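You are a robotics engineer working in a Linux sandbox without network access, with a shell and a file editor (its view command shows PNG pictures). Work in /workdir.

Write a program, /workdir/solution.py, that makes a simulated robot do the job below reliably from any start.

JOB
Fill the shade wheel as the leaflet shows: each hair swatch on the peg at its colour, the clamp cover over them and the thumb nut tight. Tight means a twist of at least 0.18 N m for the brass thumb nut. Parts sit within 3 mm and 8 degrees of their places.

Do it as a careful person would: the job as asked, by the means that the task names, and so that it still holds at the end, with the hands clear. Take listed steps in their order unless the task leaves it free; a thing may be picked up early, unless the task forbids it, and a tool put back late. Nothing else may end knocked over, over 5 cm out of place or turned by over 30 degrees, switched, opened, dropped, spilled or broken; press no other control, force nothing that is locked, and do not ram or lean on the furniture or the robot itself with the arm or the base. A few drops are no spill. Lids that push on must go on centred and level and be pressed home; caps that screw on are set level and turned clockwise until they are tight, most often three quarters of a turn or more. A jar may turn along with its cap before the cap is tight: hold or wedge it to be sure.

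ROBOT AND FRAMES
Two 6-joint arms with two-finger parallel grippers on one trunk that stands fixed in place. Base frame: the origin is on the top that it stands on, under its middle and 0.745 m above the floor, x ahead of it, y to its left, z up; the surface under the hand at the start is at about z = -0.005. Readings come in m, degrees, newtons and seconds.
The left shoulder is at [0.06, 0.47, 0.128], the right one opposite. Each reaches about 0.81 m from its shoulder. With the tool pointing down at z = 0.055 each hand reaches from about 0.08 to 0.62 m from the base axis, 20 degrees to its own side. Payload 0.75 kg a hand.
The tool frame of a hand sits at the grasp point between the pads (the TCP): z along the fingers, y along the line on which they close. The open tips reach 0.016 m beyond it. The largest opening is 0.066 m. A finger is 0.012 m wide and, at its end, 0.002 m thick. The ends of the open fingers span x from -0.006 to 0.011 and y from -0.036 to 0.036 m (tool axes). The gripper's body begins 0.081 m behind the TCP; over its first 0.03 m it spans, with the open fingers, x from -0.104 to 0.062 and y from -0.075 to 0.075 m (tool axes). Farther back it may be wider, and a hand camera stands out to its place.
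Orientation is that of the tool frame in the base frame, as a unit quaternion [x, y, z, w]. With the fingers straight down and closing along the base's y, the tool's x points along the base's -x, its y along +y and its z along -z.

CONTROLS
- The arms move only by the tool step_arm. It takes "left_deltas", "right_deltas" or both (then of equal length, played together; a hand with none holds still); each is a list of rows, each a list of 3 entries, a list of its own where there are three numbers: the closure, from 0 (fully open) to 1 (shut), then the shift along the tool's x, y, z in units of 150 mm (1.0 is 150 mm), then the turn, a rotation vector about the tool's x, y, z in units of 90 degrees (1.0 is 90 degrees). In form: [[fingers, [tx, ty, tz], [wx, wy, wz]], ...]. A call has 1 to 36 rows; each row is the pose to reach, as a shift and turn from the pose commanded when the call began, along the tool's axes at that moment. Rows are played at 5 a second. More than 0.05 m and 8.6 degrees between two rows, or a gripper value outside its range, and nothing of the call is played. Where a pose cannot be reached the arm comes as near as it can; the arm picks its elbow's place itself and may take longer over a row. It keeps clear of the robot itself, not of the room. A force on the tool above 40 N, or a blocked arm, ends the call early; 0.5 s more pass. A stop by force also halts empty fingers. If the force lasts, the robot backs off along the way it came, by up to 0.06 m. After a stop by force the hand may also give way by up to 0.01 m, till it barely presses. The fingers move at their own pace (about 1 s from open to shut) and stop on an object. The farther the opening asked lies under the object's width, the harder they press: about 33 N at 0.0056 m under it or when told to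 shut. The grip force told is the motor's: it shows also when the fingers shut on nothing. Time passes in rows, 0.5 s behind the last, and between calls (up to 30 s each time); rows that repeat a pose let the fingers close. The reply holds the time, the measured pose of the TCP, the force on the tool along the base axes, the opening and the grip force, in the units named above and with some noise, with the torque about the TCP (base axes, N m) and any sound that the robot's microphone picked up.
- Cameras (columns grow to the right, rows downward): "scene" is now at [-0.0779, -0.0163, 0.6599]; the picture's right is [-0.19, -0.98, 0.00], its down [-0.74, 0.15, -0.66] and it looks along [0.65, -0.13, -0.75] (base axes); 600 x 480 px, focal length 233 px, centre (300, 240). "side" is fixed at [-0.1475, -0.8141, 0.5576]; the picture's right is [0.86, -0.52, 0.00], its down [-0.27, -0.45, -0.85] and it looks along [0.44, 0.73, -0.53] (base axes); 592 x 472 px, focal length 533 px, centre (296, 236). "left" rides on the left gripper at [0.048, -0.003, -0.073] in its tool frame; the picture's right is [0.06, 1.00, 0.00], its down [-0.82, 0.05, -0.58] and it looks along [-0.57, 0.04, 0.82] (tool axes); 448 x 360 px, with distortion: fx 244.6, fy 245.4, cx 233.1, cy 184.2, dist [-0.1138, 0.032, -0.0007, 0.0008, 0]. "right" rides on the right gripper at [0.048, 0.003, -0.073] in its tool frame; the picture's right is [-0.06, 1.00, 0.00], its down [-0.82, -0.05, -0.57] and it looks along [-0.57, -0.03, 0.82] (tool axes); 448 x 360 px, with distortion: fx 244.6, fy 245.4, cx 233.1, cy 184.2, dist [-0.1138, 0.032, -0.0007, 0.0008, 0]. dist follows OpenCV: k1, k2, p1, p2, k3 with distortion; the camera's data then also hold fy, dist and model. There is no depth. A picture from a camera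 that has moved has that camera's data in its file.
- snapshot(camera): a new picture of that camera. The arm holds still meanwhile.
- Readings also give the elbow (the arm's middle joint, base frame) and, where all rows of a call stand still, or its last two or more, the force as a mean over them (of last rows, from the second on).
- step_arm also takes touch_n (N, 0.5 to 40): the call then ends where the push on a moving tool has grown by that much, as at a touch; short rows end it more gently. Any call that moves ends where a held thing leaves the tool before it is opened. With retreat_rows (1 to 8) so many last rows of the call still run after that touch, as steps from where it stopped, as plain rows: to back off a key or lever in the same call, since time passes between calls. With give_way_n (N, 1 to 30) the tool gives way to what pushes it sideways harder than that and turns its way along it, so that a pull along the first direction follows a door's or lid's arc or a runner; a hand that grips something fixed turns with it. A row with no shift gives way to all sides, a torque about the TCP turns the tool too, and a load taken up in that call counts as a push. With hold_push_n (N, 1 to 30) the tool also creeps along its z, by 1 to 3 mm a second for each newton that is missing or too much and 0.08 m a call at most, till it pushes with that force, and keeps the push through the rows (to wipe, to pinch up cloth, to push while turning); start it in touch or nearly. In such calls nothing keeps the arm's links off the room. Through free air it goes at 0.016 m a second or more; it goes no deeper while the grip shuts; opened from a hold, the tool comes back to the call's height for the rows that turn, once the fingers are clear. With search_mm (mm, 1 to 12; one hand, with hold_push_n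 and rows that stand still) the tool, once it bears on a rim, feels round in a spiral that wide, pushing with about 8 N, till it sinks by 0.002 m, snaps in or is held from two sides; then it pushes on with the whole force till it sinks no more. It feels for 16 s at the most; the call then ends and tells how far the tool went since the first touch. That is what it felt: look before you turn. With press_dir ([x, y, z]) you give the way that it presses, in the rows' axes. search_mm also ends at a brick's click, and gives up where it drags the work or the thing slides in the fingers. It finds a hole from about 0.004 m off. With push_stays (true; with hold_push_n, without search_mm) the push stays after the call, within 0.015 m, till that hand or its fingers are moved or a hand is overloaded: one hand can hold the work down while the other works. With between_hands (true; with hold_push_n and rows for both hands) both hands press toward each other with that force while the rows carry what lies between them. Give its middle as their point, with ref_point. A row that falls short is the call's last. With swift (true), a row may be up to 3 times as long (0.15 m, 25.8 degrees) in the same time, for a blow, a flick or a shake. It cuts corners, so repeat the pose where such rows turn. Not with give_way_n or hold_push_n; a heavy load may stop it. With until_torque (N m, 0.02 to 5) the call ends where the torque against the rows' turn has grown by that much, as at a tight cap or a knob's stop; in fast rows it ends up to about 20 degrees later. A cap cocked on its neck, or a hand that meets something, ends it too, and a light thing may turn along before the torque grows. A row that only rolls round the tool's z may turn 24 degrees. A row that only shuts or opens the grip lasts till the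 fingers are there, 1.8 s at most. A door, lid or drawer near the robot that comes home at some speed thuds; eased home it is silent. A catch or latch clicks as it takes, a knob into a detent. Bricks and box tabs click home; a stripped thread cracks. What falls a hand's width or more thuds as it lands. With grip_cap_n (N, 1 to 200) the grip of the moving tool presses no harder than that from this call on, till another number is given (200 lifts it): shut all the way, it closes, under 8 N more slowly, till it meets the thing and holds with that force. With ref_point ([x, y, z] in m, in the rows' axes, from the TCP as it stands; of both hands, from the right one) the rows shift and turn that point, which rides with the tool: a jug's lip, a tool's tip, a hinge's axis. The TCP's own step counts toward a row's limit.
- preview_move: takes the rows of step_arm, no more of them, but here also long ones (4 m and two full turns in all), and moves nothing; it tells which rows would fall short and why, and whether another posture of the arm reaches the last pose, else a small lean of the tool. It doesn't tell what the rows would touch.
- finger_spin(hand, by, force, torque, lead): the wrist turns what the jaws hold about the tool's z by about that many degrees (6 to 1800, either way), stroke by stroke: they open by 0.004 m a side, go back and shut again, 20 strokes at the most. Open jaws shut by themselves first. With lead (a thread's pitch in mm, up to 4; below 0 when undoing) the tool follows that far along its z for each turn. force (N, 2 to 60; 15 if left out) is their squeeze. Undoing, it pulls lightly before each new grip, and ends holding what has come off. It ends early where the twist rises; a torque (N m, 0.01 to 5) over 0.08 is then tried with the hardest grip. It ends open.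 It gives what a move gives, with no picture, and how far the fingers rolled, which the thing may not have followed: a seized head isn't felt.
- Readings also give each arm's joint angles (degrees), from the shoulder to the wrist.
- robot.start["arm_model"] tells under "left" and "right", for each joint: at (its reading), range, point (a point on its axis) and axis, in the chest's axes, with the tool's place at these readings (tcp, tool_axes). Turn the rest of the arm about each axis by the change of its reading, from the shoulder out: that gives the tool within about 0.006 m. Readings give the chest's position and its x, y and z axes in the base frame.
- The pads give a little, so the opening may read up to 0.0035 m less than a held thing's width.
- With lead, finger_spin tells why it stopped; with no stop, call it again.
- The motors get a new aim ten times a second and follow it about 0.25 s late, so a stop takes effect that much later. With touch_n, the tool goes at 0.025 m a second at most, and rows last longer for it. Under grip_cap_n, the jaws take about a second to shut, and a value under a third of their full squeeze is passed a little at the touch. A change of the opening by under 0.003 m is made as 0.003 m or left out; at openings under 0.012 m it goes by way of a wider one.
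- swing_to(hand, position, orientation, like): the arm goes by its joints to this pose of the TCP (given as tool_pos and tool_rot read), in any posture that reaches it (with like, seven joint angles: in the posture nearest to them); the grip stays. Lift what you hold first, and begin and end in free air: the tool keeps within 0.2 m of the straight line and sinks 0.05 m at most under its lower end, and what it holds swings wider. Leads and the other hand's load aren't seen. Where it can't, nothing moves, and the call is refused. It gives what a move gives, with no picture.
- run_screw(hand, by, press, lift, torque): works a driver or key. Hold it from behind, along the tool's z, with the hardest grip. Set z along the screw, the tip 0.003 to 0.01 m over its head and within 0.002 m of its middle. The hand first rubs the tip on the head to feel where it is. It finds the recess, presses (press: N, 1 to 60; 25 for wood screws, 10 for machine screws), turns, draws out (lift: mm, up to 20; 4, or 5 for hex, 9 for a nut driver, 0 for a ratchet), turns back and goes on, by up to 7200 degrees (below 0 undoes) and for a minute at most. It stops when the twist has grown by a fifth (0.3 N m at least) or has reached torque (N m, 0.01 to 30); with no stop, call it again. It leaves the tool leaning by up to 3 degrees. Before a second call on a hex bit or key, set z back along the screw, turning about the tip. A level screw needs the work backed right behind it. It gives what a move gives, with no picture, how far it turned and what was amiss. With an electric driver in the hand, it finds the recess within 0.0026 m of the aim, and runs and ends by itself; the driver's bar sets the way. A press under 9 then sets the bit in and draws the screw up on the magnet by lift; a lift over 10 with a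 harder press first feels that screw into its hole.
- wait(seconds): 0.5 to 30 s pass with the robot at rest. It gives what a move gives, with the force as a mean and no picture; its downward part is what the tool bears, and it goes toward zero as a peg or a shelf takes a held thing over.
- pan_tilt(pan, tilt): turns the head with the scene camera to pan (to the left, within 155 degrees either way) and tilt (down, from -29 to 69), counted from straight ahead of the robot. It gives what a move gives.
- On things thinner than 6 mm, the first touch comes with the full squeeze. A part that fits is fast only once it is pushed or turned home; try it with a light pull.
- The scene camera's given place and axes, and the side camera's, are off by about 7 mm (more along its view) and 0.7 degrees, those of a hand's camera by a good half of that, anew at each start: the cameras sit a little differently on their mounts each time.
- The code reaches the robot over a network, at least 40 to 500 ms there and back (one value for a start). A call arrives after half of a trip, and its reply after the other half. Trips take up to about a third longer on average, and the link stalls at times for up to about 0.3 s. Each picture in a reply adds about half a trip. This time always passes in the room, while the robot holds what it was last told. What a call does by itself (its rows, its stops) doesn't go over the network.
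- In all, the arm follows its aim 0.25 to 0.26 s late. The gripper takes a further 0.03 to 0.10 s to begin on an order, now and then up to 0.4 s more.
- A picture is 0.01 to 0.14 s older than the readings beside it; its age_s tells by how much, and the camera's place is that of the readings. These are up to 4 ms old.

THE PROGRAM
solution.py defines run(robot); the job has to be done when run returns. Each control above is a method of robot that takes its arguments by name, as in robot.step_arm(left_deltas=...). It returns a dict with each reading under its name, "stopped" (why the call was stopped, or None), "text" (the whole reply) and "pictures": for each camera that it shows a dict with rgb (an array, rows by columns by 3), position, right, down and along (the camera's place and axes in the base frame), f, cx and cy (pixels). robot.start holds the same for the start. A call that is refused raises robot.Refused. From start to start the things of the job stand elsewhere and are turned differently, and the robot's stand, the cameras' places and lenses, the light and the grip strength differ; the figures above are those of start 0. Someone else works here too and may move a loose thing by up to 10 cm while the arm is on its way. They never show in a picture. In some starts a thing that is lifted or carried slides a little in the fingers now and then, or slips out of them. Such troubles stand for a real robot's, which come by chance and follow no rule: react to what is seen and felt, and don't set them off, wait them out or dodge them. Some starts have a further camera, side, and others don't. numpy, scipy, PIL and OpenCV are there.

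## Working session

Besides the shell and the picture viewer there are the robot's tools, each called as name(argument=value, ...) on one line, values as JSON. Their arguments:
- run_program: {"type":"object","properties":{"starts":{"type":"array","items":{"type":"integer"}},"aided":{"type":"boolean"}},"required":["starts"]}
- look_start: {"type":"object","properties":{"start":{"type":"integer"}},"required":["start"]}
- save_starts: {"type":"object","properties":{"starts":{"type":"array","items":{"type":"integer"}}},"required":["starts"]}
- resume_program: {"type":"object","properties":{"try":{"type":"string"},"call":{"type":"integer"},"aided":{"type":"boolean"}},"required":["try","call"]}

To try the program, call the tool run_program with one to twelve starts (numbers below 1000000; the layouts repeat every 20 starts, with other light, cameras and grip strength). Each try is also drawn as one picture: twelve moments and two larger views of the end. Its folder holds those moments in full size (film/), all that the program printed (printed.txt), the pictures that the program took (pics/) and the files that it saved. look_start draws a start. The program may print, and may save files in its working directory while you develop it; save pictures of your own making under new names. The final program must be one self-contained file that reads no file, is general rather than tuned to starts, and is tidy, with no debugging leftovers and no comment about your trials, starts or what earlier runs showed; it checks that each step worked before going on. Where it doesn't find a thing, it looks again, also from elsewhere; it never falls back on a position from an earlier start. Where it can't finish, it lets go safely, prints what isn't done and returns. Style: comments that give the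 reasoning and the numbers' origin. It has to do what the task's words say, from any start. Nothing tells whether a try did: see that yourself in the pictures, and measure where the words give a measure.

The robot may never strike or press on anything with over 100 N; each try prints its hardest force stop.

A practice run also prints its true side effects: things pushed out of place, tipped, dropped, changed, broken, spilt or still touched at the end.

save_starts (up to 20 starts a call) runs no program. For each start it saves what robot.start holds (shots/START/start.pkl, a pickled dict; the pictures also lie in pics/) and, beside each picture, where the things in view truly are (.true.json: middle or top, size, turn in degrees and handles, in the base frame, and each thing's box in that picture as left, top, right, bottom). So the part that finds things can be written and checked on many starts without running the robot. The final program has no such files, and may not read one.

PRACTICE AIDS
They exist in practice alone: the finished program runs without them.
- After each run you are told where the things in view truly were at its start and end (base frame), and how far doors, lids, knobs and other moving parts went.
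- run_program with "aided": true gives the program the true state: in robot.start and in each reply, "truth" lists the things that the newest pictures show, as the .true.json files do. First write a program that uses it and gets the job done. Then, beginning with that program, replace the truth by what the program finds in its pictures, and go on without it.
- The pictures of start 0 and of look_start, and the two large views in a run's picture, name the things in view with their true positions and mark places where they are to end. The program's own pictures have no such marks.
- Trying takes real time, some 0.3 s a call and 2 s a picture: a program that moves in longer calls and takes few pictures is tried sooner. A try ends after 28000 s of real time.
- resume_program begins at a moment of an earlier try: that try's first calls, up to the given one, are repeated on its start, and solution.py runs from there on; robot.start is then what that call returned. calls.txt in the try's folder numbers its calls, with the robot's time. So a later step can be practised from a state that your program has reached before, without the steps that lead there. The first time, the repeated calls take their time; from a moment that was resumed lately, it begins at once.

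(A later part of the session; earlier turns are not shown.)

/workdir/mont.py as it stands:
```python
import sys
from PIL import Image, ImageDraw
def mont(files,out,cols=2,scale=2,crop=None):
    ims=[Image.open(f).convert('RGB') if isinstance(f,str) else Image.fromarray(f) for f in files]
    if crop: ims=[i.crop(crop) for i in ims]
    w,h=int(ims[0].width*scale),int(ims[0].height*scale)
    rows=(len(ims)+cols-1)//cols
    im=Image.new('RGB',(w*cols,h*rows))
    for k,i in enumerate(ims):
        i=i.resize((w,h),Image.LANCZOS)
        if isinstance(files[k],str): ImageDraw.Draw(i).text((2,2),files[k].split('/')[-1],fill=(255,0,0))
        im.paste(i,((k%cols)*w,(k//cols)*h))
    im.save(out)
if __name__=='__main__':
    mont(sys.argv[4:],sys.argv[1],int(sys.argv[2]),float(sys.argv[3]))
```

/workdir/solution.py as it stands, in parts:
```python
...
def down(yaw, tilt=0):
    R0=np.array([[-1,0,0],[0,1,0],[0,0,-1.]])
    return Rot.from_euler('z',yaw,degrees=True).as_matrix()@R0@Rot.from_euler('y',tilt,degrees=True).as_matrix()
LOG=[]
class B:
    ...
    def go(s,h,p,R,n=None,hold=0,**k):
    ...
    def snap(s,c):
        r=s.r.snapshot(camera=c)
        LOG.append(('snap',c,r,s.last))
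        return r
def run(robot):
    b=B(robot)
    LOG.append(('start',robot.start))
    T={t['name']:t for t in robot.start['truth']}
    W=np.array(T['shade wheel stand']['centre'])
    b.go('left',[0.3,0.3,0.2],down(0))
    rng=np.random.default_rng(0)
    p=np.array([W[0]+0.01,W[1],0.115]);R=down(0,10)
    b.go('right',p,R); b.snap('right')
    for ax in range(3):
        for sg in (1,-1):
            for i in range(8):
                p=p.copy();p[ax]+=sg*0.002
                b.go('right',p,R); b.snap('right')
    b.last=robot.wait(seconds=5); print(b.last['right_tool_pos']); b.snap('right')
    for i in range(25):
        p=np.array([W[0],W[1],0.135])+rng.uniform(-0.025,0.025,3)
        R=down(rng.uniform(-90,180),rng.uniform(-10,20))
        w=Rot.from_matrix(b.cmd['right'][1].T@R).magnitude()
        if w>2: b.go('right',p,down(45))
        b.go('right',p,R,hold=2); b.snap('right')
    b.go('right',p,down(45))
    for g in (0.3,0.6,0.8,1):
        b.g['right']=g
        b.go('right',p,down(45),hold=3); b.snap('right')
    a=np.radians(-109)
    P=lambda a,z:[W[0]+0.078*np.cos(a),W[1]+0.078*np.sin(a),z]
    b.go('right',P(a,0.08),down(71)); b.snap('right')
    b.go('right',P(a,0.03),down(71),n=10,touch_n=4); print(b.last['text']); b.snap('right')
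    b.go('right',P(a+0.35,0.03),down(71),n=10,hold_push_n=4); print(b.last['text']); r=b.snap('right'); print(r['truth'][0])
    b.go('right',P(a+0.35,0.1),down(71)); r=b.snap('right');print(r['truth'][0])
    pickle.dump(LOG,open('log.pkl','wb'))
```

View /workdir/v/a.png

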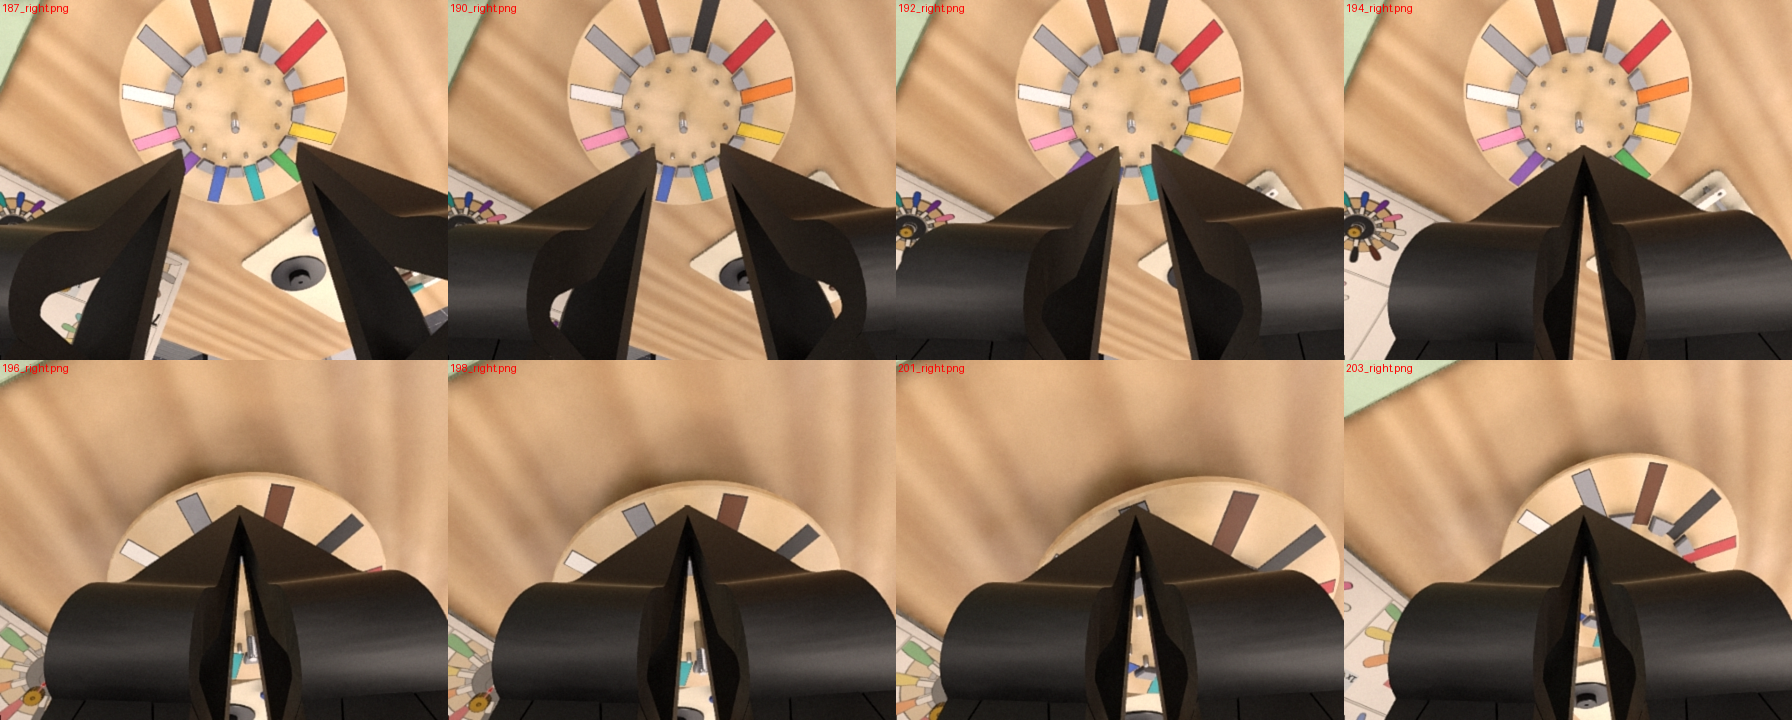

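```bash
cd /workdir; cat > kin.py <<'E'
import numpy as np
from scipy.spatial.transform import Rotation as Rot
J6=[0,1,3,4,5,6]
def rv(w): return Rot.from_rotvec(w).as_matrix()
def lg(R): return Rot.from_matrix(R).as_rotvec()
class Kin:
    def __init__(s,start,h):
        m=start['arm_model'][h]; c=np.array(start['chest position'])
        s.at=np.radians(m['at'])[J6]; s.pt=np.array(m['point'])[J6]+c; s.ax=np.array(m['axis'])[J6]
        s.ax/=np.linalg.norm(s.ax,axis=1)[:,None]
        s.p=np.array(m['tcp'])+c; s.R=Rot.from_matrix(np.array(m['tool_axes']).T).as_matrix()
        s.rng=np.radians(m['range'])[J6]
    def fk(s,q):
        R=np.eye(3);t=np.zeros(3);A=[];P=[]
        for i in range(6):
            A.append(R@s.ax[i]);P.append(R@s.pt[i]+t)
            r=rv(s.ax[i]*(q[i]-s.at[i])); t=t+R@(s.pt[i]-r@s.pt[i]); R=R@r
        p=R@s.p+t;A=np.array(A);P=np.array(P)
        return p,R@s.R,np.vstack([np.cross(A,p-P).T,A.T])
    def ik(s,p,R,q):
        q=q.copy()
        for _ in range(20):
            a,b,J=s.fk(q);e=np.r_[p-a,lg(R@b.T)]
            q+=np.linalg.solve(J.T@J+1e-7*np.eye(6),J.T@e)
            if abs(e).max()<1e-7:break
        return q
E
cat > an1.py <<'E'
import pickle,sys
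from kin import *
np.set_printoptions(precision=2,suppress=True,linewidth=200,floatmode='fixed')
L=pickle.load(open('runs/004_start0/log.pkl','rb'))
st=L[0][1];K=Kin(st,'right');h='right'
qp=None
for e in L[2:-6]:
    if e[0]!='go':continue
    r=e[3];qr=np.radians(r[h+'_joint angles'])[J6]
    p=np.array(r[h+'_tool_pos']);R=Rot.from_quat(r[h+'_tool_rot']).as_matrix()
    q=K.ik(p,R,qr);qc=K.ik(*e[2],qr)
    J=K.fk(q)[2];tau=-J.T@np.r_[r[h+'_contact_force'],r[h+'_ft_torque']]
    if qp is not None: print('dq',np.degrees(qr-qp),'e',np.degrees(qc-qr),'tau',tau)
    qp=qr
E
python3 an1.py
```

```text
dq [0.00 0.40 0.00 0.00 0.00 0.00] e [-0.05  0.64 -0.05  0.37 -0.34 -0.20] tau [ 0.18  1.13 -0.19  0.15 -1.00 -0.01]
dq [-0.10  0.40  0.00  0.00  0.00 -0.10] e [-0.15  0.47 -0.41  0.35 -0.17 -0.27] tau [-0.47 -1.90 -6.12  0.31 -3.84 -0.02]
dq [-0.20  0.20 -0.50  0.00  0.10 -0.10] e [-0.15  0.49 -0.28  0.33 -0.10 -0.35] tau [-0.45 -1.69 -6.22  0.33 -3.82 -0.01]
dq [-0.20  0.10 -0.20  0.00  0.10 -0.20] e [-0.15  0.62 -0.45  0.31 -0.03 -0.32] tau [-0.94 -1.84 -6.02  0.04 -3.67 -0.03]
dq [-0.20  0.30 -0.60  0.00  0.20 -0.10] e [-0.15  0.54 -0.22  0.29 -0.06 -0.39] tau [-0.74 -2.25 -6.24  0.19 -3.59 -0.02]
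dq [-0.20  0.20 -0.10  0.00  0.00 -0.20] e [-0.15  0.57 -0.50  0.26  0.11 -0.36] tau [-0.83 -1.47 -4.84 -0.04 -3.00 -0.05]
dq [-0.20  0.30 -0.50  0.00  0.20 -0.20] e [-0.14  0.51 -0.38  0.24  0.09 -0.33] tau [-1.12 -2.17 -6.31 -0.05 -3.73 -0.03]
dq [-0.20  0.30 -0.20  0.10  0.10 -0.20] e [-0.14  0.44 -0.57  0.12  0.17 -0.30] tau [-0.58 -2.26 -6.45  0.16 -3.85 -0.05]
dq [0.00 0.00 0.00 0.00 0.00 0.00] e [ 0.06  0.21 -0.18  0.14 -0.01 -0.13] tau [ 0.16 -0.14 -2.11  0.14 -1.46 -0.04]
dq [0.10 0.00 0.00 0.00 0.00 0.00] e [ 0.15 -0.03  0.20  0.16 -0.19  0.04] tau [0.23 0.63 0.83 0.03 0.34 0.02]
dq [0.10 0.00 0.00 0.00 0.00 0.20] e [ 0.25 -0.26  0.58  0.19 -0.36  0.01] tau [ 0.03  2.31  3.97 -0.28  1.80  0.02]
dq [ 0.30  0.00  0.20  0.00 -0.10  0.20] e [ 0.15 -0.48  0.75  0.21 -0.43 -0.02] tau [ 0.45  2.29  4.41 -0.12  2.13  0.02]
dq [ 0.20  0.00  0.50  0.00 -0.20  0.20] e [ 0.15 -0.71  0.62  0.23 -0.40 -0.05] tau [0.83 1.98 4.66 0.03 2.48 0.03]
dq [ 0.20  0.00  0.40  0.00 -0.20  0.10] e [ 0.15 -0.93  0.59  0.25 -0.37  0.03] tau [0.84 1.45 4.87 0.10 2.92 0.07]
dq [ 0.30  0.00  0.30  0.00 -0.10  0.30] e [ 0.05 -1.16  0.65  0.27 -0.44 -0.10] tau [ 0.55  1.91  5.50 -0.04  3.14  0.04]
dq [ 0.20  0.00  0.30  0.00 -0.20  0.10] e [ 0.05 -1.37  0.71  0.30 -0.40 -0.02] tau [1.11 0.98 5.08 0.20 3.32 0.02]
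dq [0.10 0.00 0.00 0.00 0.00 0.20] e [ 0.08 -1.03  0.15  0.30 -0.21 -0.07] tau [ 1.02 -0.12  2.44  0.39  1.94  0.06]
dq [0.10 0.00 0.00 0.00 0.00 0.10] e [ 0.11 -0.69 -0.42  0.31 -0.01 -0.01] tau [ 0.10 -1.61 -0.71  0.22  0.15  0.03]
dq [ 0.20  0.00 -0.30  0.00  0.10  0.20] e [ 0.03 -0.34 -0.68  0.32  0.09 -0.05] tau [-0.15 -2.86 -4.63  0.41 -1.95  0.00]
dq [ 0.10  0.00 -0.80  0.00  0.30  0.20] e [ 0.06  0.01 -0.46  0.33 -0.01 -0.09] tau [-0.52 -2.67 -5.49  0.35 -2.79  0.03]
dq [ 0.10  0.00 -0.40  0.00  0.10  0.10] e [ 0.08  0.36 -0.64  0.34  0.10 -0.04] tau [-0.30 -2.18 -5.66  0.40 -3.20  0.01]
dq [ 0.10  0.10 -0.80  0.00  0.30  0.20] e [ 0.11  0.62 -0.43  0.35  0.01 -0.08] tau [-0.39 -2.10 -6.32  0.40 -3.80  0.01]
dq [ 0.10  0.50 -0.70  0.00  0.20  0.10] e [ 0.13  0.48 -0.32  0.36  0.02 -0.03] tau [-0.94 -2.13 -6.52  0.19 -3.98  0.02]
dq [ 0.20  0.30 -0.50  0.00  0.30  0.30] e [ 0.06  0.54 -0.42  0.37 -0.06 -0.17] tau [-0.58 -2.39 -6.49  0.32 -3.84  0.02]
dq [ 0.00 -0.10  0.00  0.00  0.00  0.00] e [-0.07  0.28  0.18  0.36 -0.28 -0.33] tau [ 0.02 -0.14 -1.86  0.21 -1.34  0.02]
dq [-0.10  0.00  0.20  0.00  0.00 -0.10] e [-0.09 -0.08  0.57  0.35 -0.49 -0.38] tau [-0.08  2.46  4.23 -0.32  1.93 -0.00]
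dq [-0.10  0.00  0.50  0.00 -0.20 -0.20] e [-0.12 -0.44  0.66  0.34 -0.50 -0.34] tau [-0.09  1.97  4.30 -0.35  2.22 -0.01]
dq [-0.10  0.00  0.50  0.00 -0.20 -0.10] e [-0.14 -0.79  0.74  0.33 -0.51 -0.39] tau [ 0.18  1.59  5.15 -0.26  3.09  0.00]
dq [-0.10  0.00  0.70  0.00 -0.20 -0.20] e [-0.17 -1.14  0.62  0.32 -0.51 -0.35] tau [ 0.23  1.31  5.44 -0.29  3.50 -0.03]
dq [-0.10  0.00  0.70  0.00 -0.30 -0.20] e [-0.19 -1.49  0.48  0.31 -0.41 -0.31] tau [ 0.33  0.68  6.02 -0.23  4.24  0.02]
dq [-0.10 -0.40  0.70  0.00 -0.20 -0.10] e [-0.22 -1.43  0.35  0.30 -0.41 -0.37] tau [ 0.29  0.63  5.87 -0.25  4.09 -0.04]
dq [-0.20 -0.20  0.40  0.00 -0.20 -0.20] e [-0.15 -1.57  0.51  0.30 -0.40 -0.32] tau [ 0.51  1.39  6.48 -0.24  4.21 -0.02]
dq [-0.10 -0.10  0.00  0.00  0.00  0.00] e [-0.05 -1.56  0.25  0.29 -0.07 -0.27] tau [ 0.41 -0.45  3.37 -0.03  3.18 -0.00]
dq [ 0.00 -0.10  0.00  0.00  0.20  0.00] e [-0.05 -1.54 -0.01  0.29  0.07 -0.22] tau [-0.19 -1.88  1.41 -0.07  2.40 -0.03]
dq [0.00 0.00 0.00 0.00 0.40 0.00] e [-0.05 -1.62 -0.27  0.28  0.00 -0.17] tau [-0.05 -2.89 -0.93  0.14  0.99  0.02]
dq [ 0.00 -0.10  0.00  0.00  0.20  0.00] e [-0.05 -1.59 -0.53  0.28  0.14 -0.12] tau [ 0.24 -3.92 -2.59  0.42  0.26  0.01]
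dq [ 0.00  0.00 -0.40  0.00  0.40  0.00] e [-0.05 -1.67 -0.40  0.27  0.08 -0.07] tau [-0.36 -4.00 -2.91  0.21  0.06  0.03]
dq [ 0.00 -0.30 -0.30  0.00  0.40  0.10] e [-0.05 -1.44 -0.37  0.27  0.02 -0.12] tau [-0.11 -2.46 -0.46  0.04  1.17  0.01]
dq [ 0.00  0.00 -0.30  0.00  0.40  0.00] e [-0.05 -1.51 -0.35  0.26 -0.04 -0.07] tau [-0.49 -3.73 -2.87  0.13 -0.07  0.07]
dq [ 0.00  0.00 -0.20  0.00  0.30  0.00] e [-0.05 -1.58 -0.43  0.26  0.00 -0.02] tau [-0.77 -4.16 -3.10  0.01 -0.03  0.04]
dq [ 0.00  0.00 -0.10  0.00  0.00  0.00] e [-0.05 -1.51 -0.05  0.26 -0.34 -0.07] tau [ 0.06 -2.11  0.45  0.05  1.28  0.02]
dq [ 0.00  0.00  0.00  0.00 -0.30  0.00] e [-0.05 -1.44  0.23  0.27 -0.38 -0.12] tau [ 0.29 -0.90  2.84 -0.04  2.49  0.02]
dq [ 0.00  0.00  0.00  0.00 -0.20  0.00] e [-0.05 -1.37  0.50  0.27 -0.52 -0.17] tau [ 0.52  0.86  4.74 -0.09  3.12  0.01]
dq [ 0.00  0.00  0.00  0.00 -0.20  0.00] e [-0.05 -1.29  0.77  0.28 -0.66 -0.22] tau [ 0.52  0.89  4.52 -0.09  2.92 -0.02]
dq [ 0.00  0.00  0.20  0.00 -0.50  0.00] e [-0.05 -1.22  0.83  0.28 -0.50 -0.27] tau [ 0.76  1.33  5.52 -0.06  3.50 -0.00]
dq [ 0.00  0.00  0.30  0.00 -0.40  0.00] e [-0.05 -1.14  0.79  0.29 -0.43 -0.32] tau [ 0.61  1.08  5.09 -0.09  3.24  0.02]
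dq [ 0.00  0.00  0.50  0.00 -0.30  0.00] e [-0.05 -1.06  0.55  0.29 -0.47 -0.37] tau [ 0.41  1.44  5.19 -0.19  3.13  0.01]
dq [ 0.00  0.00  0.40  0.00 -0.50 -0.10] e [-0.05 -0.97  0.41  0.30 -0.30 -0.32] tau [ 0.73  1.37  5.46 -0.04  3.38 -0.02]
dq [ -0.80 -12.50  20.80   2.00 -24.70  81.20] e [ 0.14 -1.20  0.42  0.05 -0.33  0.31] tau [ 0.93  0.61  5.49 -0.11  3.27  0.01]
dq [   3.40    8.10  -22.00  -10.10   23.80 -122.10] e [ 0.18  0.64 -0.63 -0.09  0.12 -0.27] tau [ 0.64 -2.22 -6.45  0.17 -3.81 -0.04]
dq [ -0.10  15.10 -23.40   0.60  26.20 -11.90] e [-0.11  0.60 -0.60  0.29  0.27 -0.35] tau [-0.33 -2.73 -6.69 -0.11 -4.53 -0.02]
dq [ -1.00 -19.00  30.10  -0.50 -27.50   9.90] e [-0.12 -1.40  0.55 -0.19 -0.51  0.33] tau [-0.16  1.06  5.77 -0.14  3.73  0.02]
dq [ -4.00  -6.00   9.20   8.60 -12.10 119.90] e [ 0.15 -1.11  0.44  0.02 -0.25  0.16] tau [ 0.82  0.67  5.71 -0.16  3.55 -0.01]
dq [  8.80   9.60 -13.60  -6.30  11.90 -60.50] e [ 0.11  0.59 -0.51  0.13  0.33 -0.34] tau [ 0.01 -2.09 -6.58  0.06 -3.90 -0.04]
dq [  1.20  -0.50   2.10  -5.30   7.10 -92.20] e [ 0.15 -1.39  0.37 -0.06 -0.07 -0.07] tau [ 0.06  0.94  6.02  0.13  3.91 -0.03]
dq [  1.20   8.40 -18.50  -2.20   9.30  -9.80] e [-0.03  0.51 -0.55  0.33  0.09 -0.20] tau [ 0.82 -2.74 -6.78 -0.06 -4.25 -0.02]
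dq [ -3.50  -4.50  17.50   0.50 -15.60 -12.40] e [-0.16 -1.51  0.42  0.55 -0.30 -0.12] tau [-0.78  0.45  6.00  0.01  4.19  0.01]
dq [  0.80  -5.20   1.00   3.20  -0.10 -56.70] e [ 0.06 -1.60  0.15  0.52 -0.07 -0.37] tau [ 0.41 -3.11 -1.05  0.24  1.05 -0.01]
dq [ -2.10  -0.20   1.80   0.80  -2.10 114.10] e [-0.13 -1.06  0.68  0.51 -0.48  0.32] tau [-0.24  1.65  5.40 -0.01  3.06  0.03]
dq [-0.60  0.00  0.10  1.80  0.60 43.00] e [-0.21 -0.45 -0.32  0.26  0.10  0.15] tau [-0.31 -3.01 -4.42  0.01 -1.59  0.03]
dq [ -7.30  -4.00   7.70  12.40 -11.20  57.50] e [ 0.07 -1.60  0.69  0.08 -0.45  0.36] tau [ 0.49  0.41  5.54 -0.32  3.57  0.03]
dq [  6.20   2.00  -9.00 -13.90  12.30  17.70] e [ 0.07  0.77 -0.59  0.29  0.32 -0.20] tau [ 0.21 -1.95 -6.34 -0.01 -3.63  0.03]
dq [  8.00   0.50   0.90  -8.40   0.10 -37.20] e [ 0.09 -0.28  0.53  0.16 -0.27 -0.17] tau [ 0.22  1.28  2.46  0.19  1.29 -0.05]
dq [  -5.80   -0.90    7.60    8.30   -8.90 -101.90] e [-0.10 -0.02  0.39  0.39 -0.06  0.04] tau [-0.45  1.42  3.09 -0.09  1.49 -0.01]
dq [ 0.90 -1.20 -3.50 -5.30  3.90 60.00] e [-0.02 -1.35 -0.43 -0.04 -0.06  0.24] tau [-0.15 -3.29 -1.86 -0.21  0.22  0.03]
dq [ -0.10   7.70 -10.20   5.10   4.30 -37.00] e [ 0.02  0.77 -0.71  0.51  0.28 -0.33] tau [ 0.23 -2.33 -6.30  0.11 -3.64 -0.00]
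dq [   2.00    0.80    0.20   -4.50   -0.90 -119.90] e [ 0.07 -0.93  0.68  0.01 -0.66 -0.28] tau [ 0.11  1.78  5.14  0.23  2.99 -0.07]
dq [ 0.10 -3.80  1.50  0.80  2.60  0.70] e [-0.20 -1.38  0.41  0.40  0.10 -0.03] tau [-0.14  0.95  6.07  0.25  4.45  0.06]
dq [-2.90  0.80  0.20  1.70 -0.50 40.80] e [-0.19  0.40  0.66  0.31 -0.43  0.23] tau [-0.60  2.69  3.10 -0.05  0.83  0.06]
dq [-0.30  0.30 -3.40  2.30  2.30 76.70] e [-0.06  0.57 -0.60  0.21  0.27  0.19] tau [-0.56 -2.11 -6.07 -0.16 -3.65  0.04]
dq [-4.50 -1.90  5.70 11.10 -7.40 97.40] e [-0.09 -1.47  0.61  0.09 -0.38  0.25] tau [ 0.74  0.76  6.15 -0.15  4.20  0.06]
dq [  4.00   6.60  -5.50 -10.90   2.00 -97.40] e [ 0.16  0.57  0.49  0.01 -0.31 -0.08] tau [ 0.62  3.09  3.07  0.16  0.72 -0.01]
dq [  7.70   5.20  -3.40 -18.80   5.90 -87.90] e [ 0.05 -1.33  0.59 -0.02 -0.55 -0.13] tau [-1.55  1.42  5.68  0.22  3.84 -0.03]
dq [ -3.60 -11.60   8.60   3.70  -1.70 -11.90] e [-0.18 -1.29  0.38  0.34  0.04 -0.00] tau [-0.95  0.69  5.87  0.46  4.18 -0.01]
dq [ -4.50  -1.80   3.00  16.90  -2.30 -15.50] e [-0.08 -1.13  0.27  0.17 -0.03 -0.07] tau [-0.18  0.89  5.73 -0.10  3.66  0.01]
dq [  1.00   0.10  -3.10  -2.00   1.70 115.60] e [ 0.11  0.55 -0.59  0.21  0.18  0.17] tau [ 0.02 -1.76 -6.19 -0.09 -3.69  0.03]
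dq [ -3.60  -4.20   8.80   8.70 -12.10 118.10] e [ 0.15 -1.29  0.37  0.10 -0.15  0.35] tau [ 0.60  0.40  5.49 -0.04  3.59  0.03]
dq [-1.40 -3.50  6.80 -0.20 -4.50  4.60] e [-0.17 -1.18  0.51  0.25 -0.45  0.07] tau [ 0.25  0.48  5.66 -0.12  3.64  0.06]
dq [   6.60   13.40  -16.50   -8.40   12.00 -120.50] e [ 0.05  0.53 -0.23  0.11 -0.35 -0.50] tau [ 0.01 -2.03 -6.14 -0.11 -3.62 -0.05]
dq [ -2.90   0.00   2.60   7.50  -3.30 -97.30] e [-0.31 -0.79 -0.33  0.62  0.08 -0.54] tau [-0.56 -3.38 -4.44  0.15 -1.59 -0.05]
dq [ 2.30 -6.40  1.60 -7.40  4.60 79.20] e [ 0.19 -1.37 -0.26 -0.04  0.25  0.35] tau [ 0.34 -2.43 -0.23  0.09  1.30 -0.01]
dq [ 0.20  0.00 -2.10 -0.20  3.30 16.60] e [-0.03  0.18 -0.50  0.21 -0.03  0.53] tau [ 0.40 -2.47 -5.37  0.26 -2.63  0.08]
dq [ 0.00  0.00 -0.10  0.00  0.10  0.50] e [-0.03  0.18 -0.40  0.21 -0.13  0.03] tau [-0.10 -1.44 -3.80 -0.13 -2.28  0.00]
dq [0.00 0.00 0.00 0.00 0.00 0.00] e [-0.03  0.18 -0.40  0.21 -0.13  0.03] tau [ 0.08 -1.46 -3.97 -0.02 -2.44  0.00]
dq [0.00 0.00 0.00 0.00 0.00 0.00] e [-0.03  0.18 -0.40  0.21 -0.13  0.03] tau [-0.11 -1.83 -4.22 -0.12 -2.45  0.00]
dq [0.00 0.00 0.00 0.00 0.00 0.00] e [-0.03  0.18 -0.40  0.21 -0.13  0.03] tau [ 0.12 -1.72 -3.92 -0.02 -2.24  0.02]
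dq [ -2.40  -7.00  26.90   0.00 -19.30 -28.10] e [-0.12 -1.29  0.72  0.19 -0.38 -0.36] tau [-0.04  0.23  5.04  0.04  3.00 -0.01]
```

```bash
cd /workdir; python3 - <<'E'
s=open('solution.py').read()
s=s[:s.index('def run(')]
open('explib.py','w').write(s)
s+='''
def run(robot):
    b=B(robot)
    LOG.append(('start',robot.start))
    T={t['name']:t for t in robot.start['truth']}
    W=np.array(T['shade wheel stand']['centre'])
    b.go('left',[0.25,0.13,0.12],down(-90,-15))
    b.g['right']=1
    a=np.radians(-109)
    P=lambda a,z,r=0.075:[W[0]+r*np.cos(a),W[1]+r*np.sin(a),z]
    def S():
        r=b.snap('right'); b.snap('left'); print(r['truth'][0])
    b.go('right',P(a,0.12),down(-90)); S()
    for z in (0.07,0.06,0.05,0.045,0.04,0.035):
        b.go('right',P(a,z),down(-90)); S()
    for k in range(1,5):
        b.go('right',P(a+k*0.17,0.035),down(-90),n=4); S()
    b.go('right',P(a+k*0.17,0.1),down(-90),n=4); S()
    a=np.radians(-90)
    b.go('right',P(a,0.1,0.115),down(-90),n=4); S()
    b.go('right',P(a,0.033,0.115),down(-90),n=4); S()
    for r in (0.105,0.1,0.095,0.09,0.085,0.08,0.075):
        b.go('right',P(a,0.033,r),down(-90),n=4); S()
    b.go('right',P(a,0.1,0.115),down(-90),n=4); S()
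    pickle.dump(LOG,open('log.pkl','wb'))
'''
open('solution.py','w').write(s)
E
```

```text
(no output)
```

run_program(starts=[0], aided=true)

```text
start 0: the program ran to its end; ended at 48 s after 67 calls; force stops 0; side effects: none; picture: runs/005_start0/film.png
truly, at the start (base frame, m): shade wheel stand middle [0.273, -0.068, 0.034], turned 86.0 degrees; red hair swatch middle [0.265, -0.307, 0.012], turned -7.0 degrees; orange hair swatch middle [0.247, -0.456, 0.012], turned -7.0 degrees; yellow hair swatch middle [0.29, 0.218, 0.012], turned -4.0 degrees; green hair swatch middle [0.242, -0.506, 0.012], turned -7.0 degrees; teal hair swatch middle [0.3, 0.368, 0.012], turned -4.0 degrees; blue hair swatch middle [0.284, 0.119, 0.012], turned -4.0 degrees; purple hair swatch middle [0.259, -0.357, 0.012], turned -7.0 degrees; pink hair swatch middle [0.293, 0.268, 0.012], turned -4.0 degrees; white hair swatch middle [0.27, -0.258, 0.012], turned -7.0 degrees; grey hair swatch middle [0.253, -0.407, 0.012], turned -7.0 degrees; brown hair swatch middle [0.296, 0.318, 0.012], turned -4.0 degrees; black hair swatch middle [0.287, 0.168, 0.012], turned -4.0 degrees; clamp cover middle [0.407, 0.176, 0.009], turned -94.0 degrees; brass thumb nut middle [0.381, -0.336, 0.009], turned -97.0 degrees; cream parts board middle [0.345, 0.24, 0.001], turned -94.0 degrees
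truly, at the end (base frame, m): shade wheel stand middle [0.273, -0.052, 0.034], turned 88.0 degrees; red hair swatch middle [0.265, -0.307, 0.012], turned -7.0 degrees; orange hair swatch middle [0.247, -0.456, 0.012], turned -7.0 degrees; yellow hair swatch middle [0.29, 0.218, 0.012], turned -4.0 degrees; green hair swatch middle [0.242, -0.506, 0.012], turned -7.0 degrees; teal hair swatch middle [0.3, 0.368, 0.012], turned -4.0 degrees; blue hair swatch middle [0.284, 0.119, 0.012], turned -4.0 degrees; purple hair swatch middle [0.259, -0.357, 0.012], turned -7.0 degrees; pink hair swatch middle [0.293, 0.268, 0.012], turned -4.0 degrees; white hair swatch middle [0.27, -0.258, 0.012], turned -7.0 degrees; grey hair swatch middle [0.253, -0.407, 0.012], turned -7.0 degrees; brown hair swatch middle [0.296, 0.318, 0.012], turned -4.0 degrees; black hair swatch middle [0.287, 0.168, 0.012], turned -4.0 degrees; clamp cover middle [0.407, 0.176, 0.009], turned -94.0 degrees; brass thumb nut middle [0.381, -0.336, 0.009], turned -97.0 degrees; cream parts board middle [0.345, 0.24, 0.001], turned -94.0 degrees
stand', 'centre': [0.273, -0.068, 0.034], 'size': [0.184, 0.184, 0.078], 'yaw': 86.0, 'tilt': 0, 'foot_top_z': [-0.005, 0.073]}
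go right [ 0.273 -0.173  0.033] err [ 0.3 -2.3  2.5] [ 0.32 -0.32 -0.  ] None [54.1, 11.6, 0.0, 114.0, 0.0, 53.9, 144.1] [-7.8, -11.0, -2.0] 0.0
{'name': 'shade wheel stand', 'centre': [0.273, -0.068, 0.034], 'size': [0.184, 0.184, 0.078], 'yaw': 86.0, 'tilt': 0, 'foot_top_z': [-0.005, 0.073]}
go right [ 0.273 -0.168  0.033] err [-0.5 -1.6  2.8] [ 0.32 -0.32 -0.  ] None [54.7, 12.2, 0.0, 113.1, 0.0, 54.3, 144.7] [-8.3, -12.4, -0.7] 0.0
{'name': 'shade wheel stand', 'centre': [0.273, -0.068, 0.034], 'size': [0.184, 0.184, 0.078], 'yaw': 86.0, 'tilt': 0, 'foot_top_z': [-0.005, 0.073]}
go right [ 0.273 -0.163  0.033] err [-0.3 -6.6  2.9] [-0.65 -0.    0.32] None [54.8, 12.7, 0.0, 112.3, -0.3, 55.5, 144.7] [-12.4, -22.3, 4.0] 0.0
{'name': 'shade wheel stand', 'centre': [0.273, -0.068, 0.034], 'size': [0.184, 0.184, 0.078], 'yaw': 86.0, 'tilt': 0, 'foot_top_z': [-0.005, 0.073]}
go right [ 0.273 -0.158  0.033] err [  1.2 -10.5   2.9] [-1.05 -0.08  0.16] None [55.0, 13.1, 0.0, 111.7, -0.7, 55.9, 145.1] [-11.0, -27.9, 6.3] 0.0
{'name': 'shade wheel stand', 'centre': [0.273, -0.067, 0.034], 'size': [0.184, 0.184, 0.078], 'yaw': 87.0, 'tilt': 0, 'foot_top_z': [-0.005, 0.073]}
go right [ 0.273 -0.153  0.033] err [  2.5 -11.5   2.9] [-0.97 -0.32 -0.  ] None [55.2, 13.7, 0.0, 110.8, -0.9, 56.1, 145.7] [-9.7, -28.4, 6.8] 0.0
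{'name': 'shade wheel stand', 'centre': [0.273, -0.063, 0.034], 'size': [0.184, 0.184, 0.078], 'yaw': 88.0, 'tilt': 0, 'foot_top_z': [-0.005, 0.073]}
go right [ 0.273 -0.148  0.033] err [  3.3 -11.4   3. ] [-0.97 -0.32 -0.16] None [55.6, 14.4, 0.0, 109.7, -0.9, 56.5, 146.1] [-8.5, -26.6, 3.6] 0.0
{'name': 'shade wheel stand', 'centre': [0.273, -0.058, 0.034], 'size': [0.184, 0.184, 0.078], 'yaw': 88.0, 'tilt': 0, 'foot_top_z': [-0.005, 0.073]}
go right [ 0.273 -0.143  0.033] err [  3.8 -10.7   3.1] [-0.97 -0.32 -0.16] None [56.0, 15.2, 0.0, 108.5, -0.9, 57.0, 146.5] [-8.9, -26.2, 3.2] 0.0
{'name': 'shade wheel stand', 'centre': [0.273, -0.052, 0.034], 'size': [0.184, 0.184, 0.078], 'yaw': 88.0, 'tilt': 0, 'foot_top_z': [-0.005, 0.073]}
go right [ 0.273 -0.183  0.1  ] err [-0.2  2.6 -4.6] [-0.32 -0.    0.16] None [53.8, 5.5, 0.0, 109.3, -0.2, 65.5, 143.7] [8.6, 12.2, -1.9] 0.0
{'name': 'shade wheel stand', 'centre': [0.273, -0.052, 0.034], 'size': [0.184, 0.184, 0.078], 'yaw': 88.0, 'tilt': 0, 'foot_top_z': [-0.005, 0.073]}
```

```bash
cd /workdir; cut -c1-200 runs/005_start0/printed.txt | sed "s/go right//; s/None//; s/'name': 'shade wheel stand', //; s/'size.*078.,//"; ls runs/005_start0/pics/*left.png | sed -n '6p;8p;10p;12p;13p;17p;20p;22p' | xargs python3 mont.py v/a.png 4 1
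```

```text
go left [0.25 0.13 0.12] err [2.9 0.5 4.7] [-0.19 -0.66  0.58]  [56.5, 1.1, 0.0, 110.3, 9.3, 55.8, -37.4] [2.6, -2.1, 5.4] 0.066
 [ 0.2486 -0.1389  0.12  ] err [ 3.5  0.4 -4.6] [-0.89  0.41  0.16]  [60.0, 8.6, 0.0, 101.1, -0.1, 71.2, 149.7] [9.1, 14.0, 1.7] 0.0
{'centre': [0.273, -0.068, 0.034],  'yaw': 86.0, 'tilt': 0, 'foot_top_z': [-0.005, 0.073]}
 [ 0.2486 -0.1389  0.07  ] err [2.7 0.6 8.2] [ 0.65 -0.49  0.08]  [60.1, 10.3, 0.0, 106.4, 0.0, 62.4, 149.9] [3.2, 3.2, 6.2] 0.0
{'centre': [0.273, -0.068, 0.034],  'yaw': 86.0, 'tilt': 0, 'foot_top_z': [-0.005, 0.073]}
 [ 0.2486 -0.1389  0.06  ] err [2.8 1.2 6.6] [ 0.65 -0.49  0.08]  [60.1, 11.3, 0.0, 107.4, 0.0, 60.4, 149.9] [2.0, 3.0, 6.0] 0.0
{'centre': [0.273, -0.068, 0.034],  'yaw': 86.0, 'tilt': 0, 'foot_top_z': [-0.005, 0.073]}
 [ 0.2486 -0.1389  0.05  ] err [3.2 1.9 6.9] [ 0.65 -0.49  0.08]  [60.1, 12.4, 0.0, 108.0, 0.0, 58.7, 149.9] [2.6, 2.5, 7.0] 0.0
{'centre': [0.273, -0.068, 0.034],  'yaw': 86.0, 'tilt': 0, 'foot_top_z': [-0.005, 0.073]}
 [ 0.2486 -0.1389  0.045 ] err [3.7 2.3 8.7] [ 0.81 -0.49  0.08]  [60.1, 12.7, 0.0, 108.2, 0.0, 58.1, 149.9] [1.9, 1.8, 11.0] 0.0
{'centre': [0.273, -0.068, 0.034],  'yaw': 86.0, 'tilt': 0, 'foot_top_z': [-0.005, 0.073]}
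 [ 0.2486 -0.1389  0.04  ] err [ 3.9  2.8 13.7] [ 1.13 -0.65 -0.  ]  [60.1, 12.6, 0.0, 108.4, 0.0, 57.7, 150.0] [2.1, 3.2, 21.3] 0.0
{'centre': [0.273, -0.068, 0.034],  'yaw': 86.0, 'tilt': 0, 'foot_top_z': [-0.005, 0.073]}
 [ 0.2486 -0.1389  0.035 ] err [ 3.8  2.9 18.7] [ 1.46 -0.97 -0.16]  [60.1, 12.4, 0.0, 108.8, -0.1, 57.0, 150.3] [1.8, 0.9, 29.2] 0.0
{'centre': [0.273, -0.068, 0.034],  'yaw': 86.0, 'tilt': 0, 'foot_top_z': [-0.005, 0.073]}
 [ 0.2609 -0.142   0.035 ] err [-7.7  5.9 18.7] [ 1.94 -0.49  0.32]  [59.7, 12.3, 0.0, 108.8, 0.7, 56.9, 148.9] [-15.3, -10.2, 22.3] 0.0
{'centre': [0.273, -0.068, 0.034],  'yaw': 86.0, 'tilt': 0, 'foot_top_z': [-0.005, 0.073]}
 [ 0.2736 -0.143   0.035 ] err [-6.6  7.3 18.7] [ 2.27 -0.65  0.32]  [57.9, 13.3, 0.0, 107.4, 0.9, 57.0, 147.0] [-16.0, -11.8, 18.4] 0.0
{'centre': [0.273, -0.068, 0.034],  'yaw': 86.0, 'tilt': 0, 'foot_top_z': [-0.005, 0.073]}
 [ 0.2863 -0.1418  0.035 ] err [-6.5  6.7 18.6] [ 2.27 -0.81  0.32]  [56.4, 14.5, 0.0, 105.5, 0.7, 57.7, 145.7] [-16.6, -13.5, 18.9] 0.0
{'centre': [0.273, -0.068, 0.034],  'yaw': 86.0, 'tilt': 0, 'foot_top_z': [-0.005, 0.073]}
 [ 0.2986 -0.1385  0.035 ] err [-5.7  5.9 18.8] [ 1.94 -0.81  0.32]  [55.1, 16.2, 0.0, 103.0, 0.6, 58.7, 144.5] [-16.1, -14.4, 18.1] 0.0
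{'centre': [0.273, -0.068, 0.034],  'yaw': 86.0, 'tilt': 0, 'foot_top_z': [-0.005, 0.073]}
 [ 0.2986 -0.1385  0.1   ] err [ -2.1  -2.2 -11.5] [-1.22  0.89 -0.  ]  [54.3, 14.6, 0.0, 97.9, 0.0, 68.9, 144.3] [-1.2, -1.3, -9.0] 0.0
{'centre': [0.273, -0.068, 0.034],  'yaw': 86.0, 'tilt': 0, 'foot_top_z': [-0.005, 0.073]}
 [ 0.273 -0.183  0.1  ] err [ 0.   1.5 -4.5] [-0.57  0.41 -0.  ]  [53.6, 5.6, 0.0, 109.1, 0.0, 66.0, 143.5] [8.2, 13.9, 1.2] 0.0
{'centre': [0.273, -0.068, 0.034],  'yaw': 86.0, 'tilt': 0, 'foot_top_z': [-0.005, 0.073]}
 [ 0.273 -0.183  0.033] err [1.7 2.4 6.8] [ 0.73 -0.57 -0.  ]  [53.4, 10.2, 0.0, 115.0, 0.0, 53.8, 143.4] [1.6, 2.8, 6.7] 0.0
{'centre': [0.273, -0.068, 0.034],  'yaw': 86.0, 'tilt': 0, 'foot_top_z': [-0.005, 0.073]}
 [ 0.273 -0.173  0.033] err [ 0.3 -2.3  2.5] [ 0.32 -0.32 -0.  ]  [54.1, 11.6, 0.0, 114.0, 0.0, 53.9, 144.1] [-7.8, -11.0, -2.0] 0.0
{'centre': [0.273, -0.068, 0.034],  'yaw': 86.0, 'tilt': 0, 'foot_top_z': [-0.005, 0.073]}
 [ 0.273 -0.168  0.033] err [-0.5 -1.6  2.8] [ 0.32 -0.32 -0.  ]  [54.7, 12.2, 0.0, 113.1, 0.0, 54.3, 144.7] [-8.3, -12.4, -0.7] 0.0
{'centre': [0.273, -0.068, 0.034],  'yaw': 86.0, 'tilt': 0, 'foot_top_z': [-0.005, 0.073]}
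 [ 0.273 -0.163  0.033] err [-0.3 -6.6  2.9] [-0.65 -0.    0.32]  [54.8, 12.7, 0.0, 112.3, -0.3, 55.5, 144.7] [-12.4, -22.3, 4.0] 0.0
{'centre': [0.273, -0.068, 0.034],  'yaw': 86.0, 'tilt': 0, 'foot_top_z': [-0.005, 0.073]}
 [ 0.273 -0.158  0.033] err [  1.2 -10.5   2.9] [-1.05 -0.08  0.16]  [55.0, 13.1, 0.0, 111.7, -0.7, 55.9, 145.1] [-11.0, -27.9, 6.3] 0.0
{'centre': [0.273, -0.067, 0.034],  'yaw': 87.0, 'tilt': 0, 'foot_top_z': [-0.005, 0.073]}
 [ 0.273 -0.153  0.033] err [  2.5 -11.5   2.9] [-0.97 -0.32 -0.  ]  [55.2, 13.7, 0.0, 110.8, -0.9, 56.1, 145.7] [-9.7, -28.4, 6.8] 0.0
{'centre': [0.273, -0.063, 0.034],  'yaw': 88.0, 'tilt': 0, 'foot_top_z': [-0.005, 0.073]}
 [ 0.273 -0.148  0.033] err [  3.3 -11.4   3. ] [-0.97 -0.32 -0.16]  [55.6, 14.4, 0.0, 109.7, -0.9, 56.5, 146.1] [-8.5, -26.6, 3.6] 0.0
{'centre': [0.273, -0.058, 0.034],  'yaw': 88.0, 'tilt': 0, 'foot_top_z': [-0.005, 0.073]}
 [ 0.273 -0.143  0.033] err [  3.8 -10.7   3.1] [-0.97 -0.32 -0.16]  [56.0, 15.2, 0.0, 108.5, -0.9, 57.0, 146.5] [-8.9, -26.2, 3.2] 0.0
{'centre': [0.273, -0.052, 0.034],  'yaw': 88.0, 'tilt': 0, 'foot_top_z': [-0.005, 0.073]}
 [ 0.273 -0.183  0.1  ] err [-0.2  2.6 -4.6] [-0.32 -0.    0.16]  [53.8, 5.5, 0.0, 109.3, -0.2, 65.5, 143.7] [8.6, 12.2, -1.9] 0.0
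{'centre': [0.273, -0.052, 0.034],  'yaw': 88.0, 'tilt': 0, 'foot_top_z': [-0.005, 0.073]}
```

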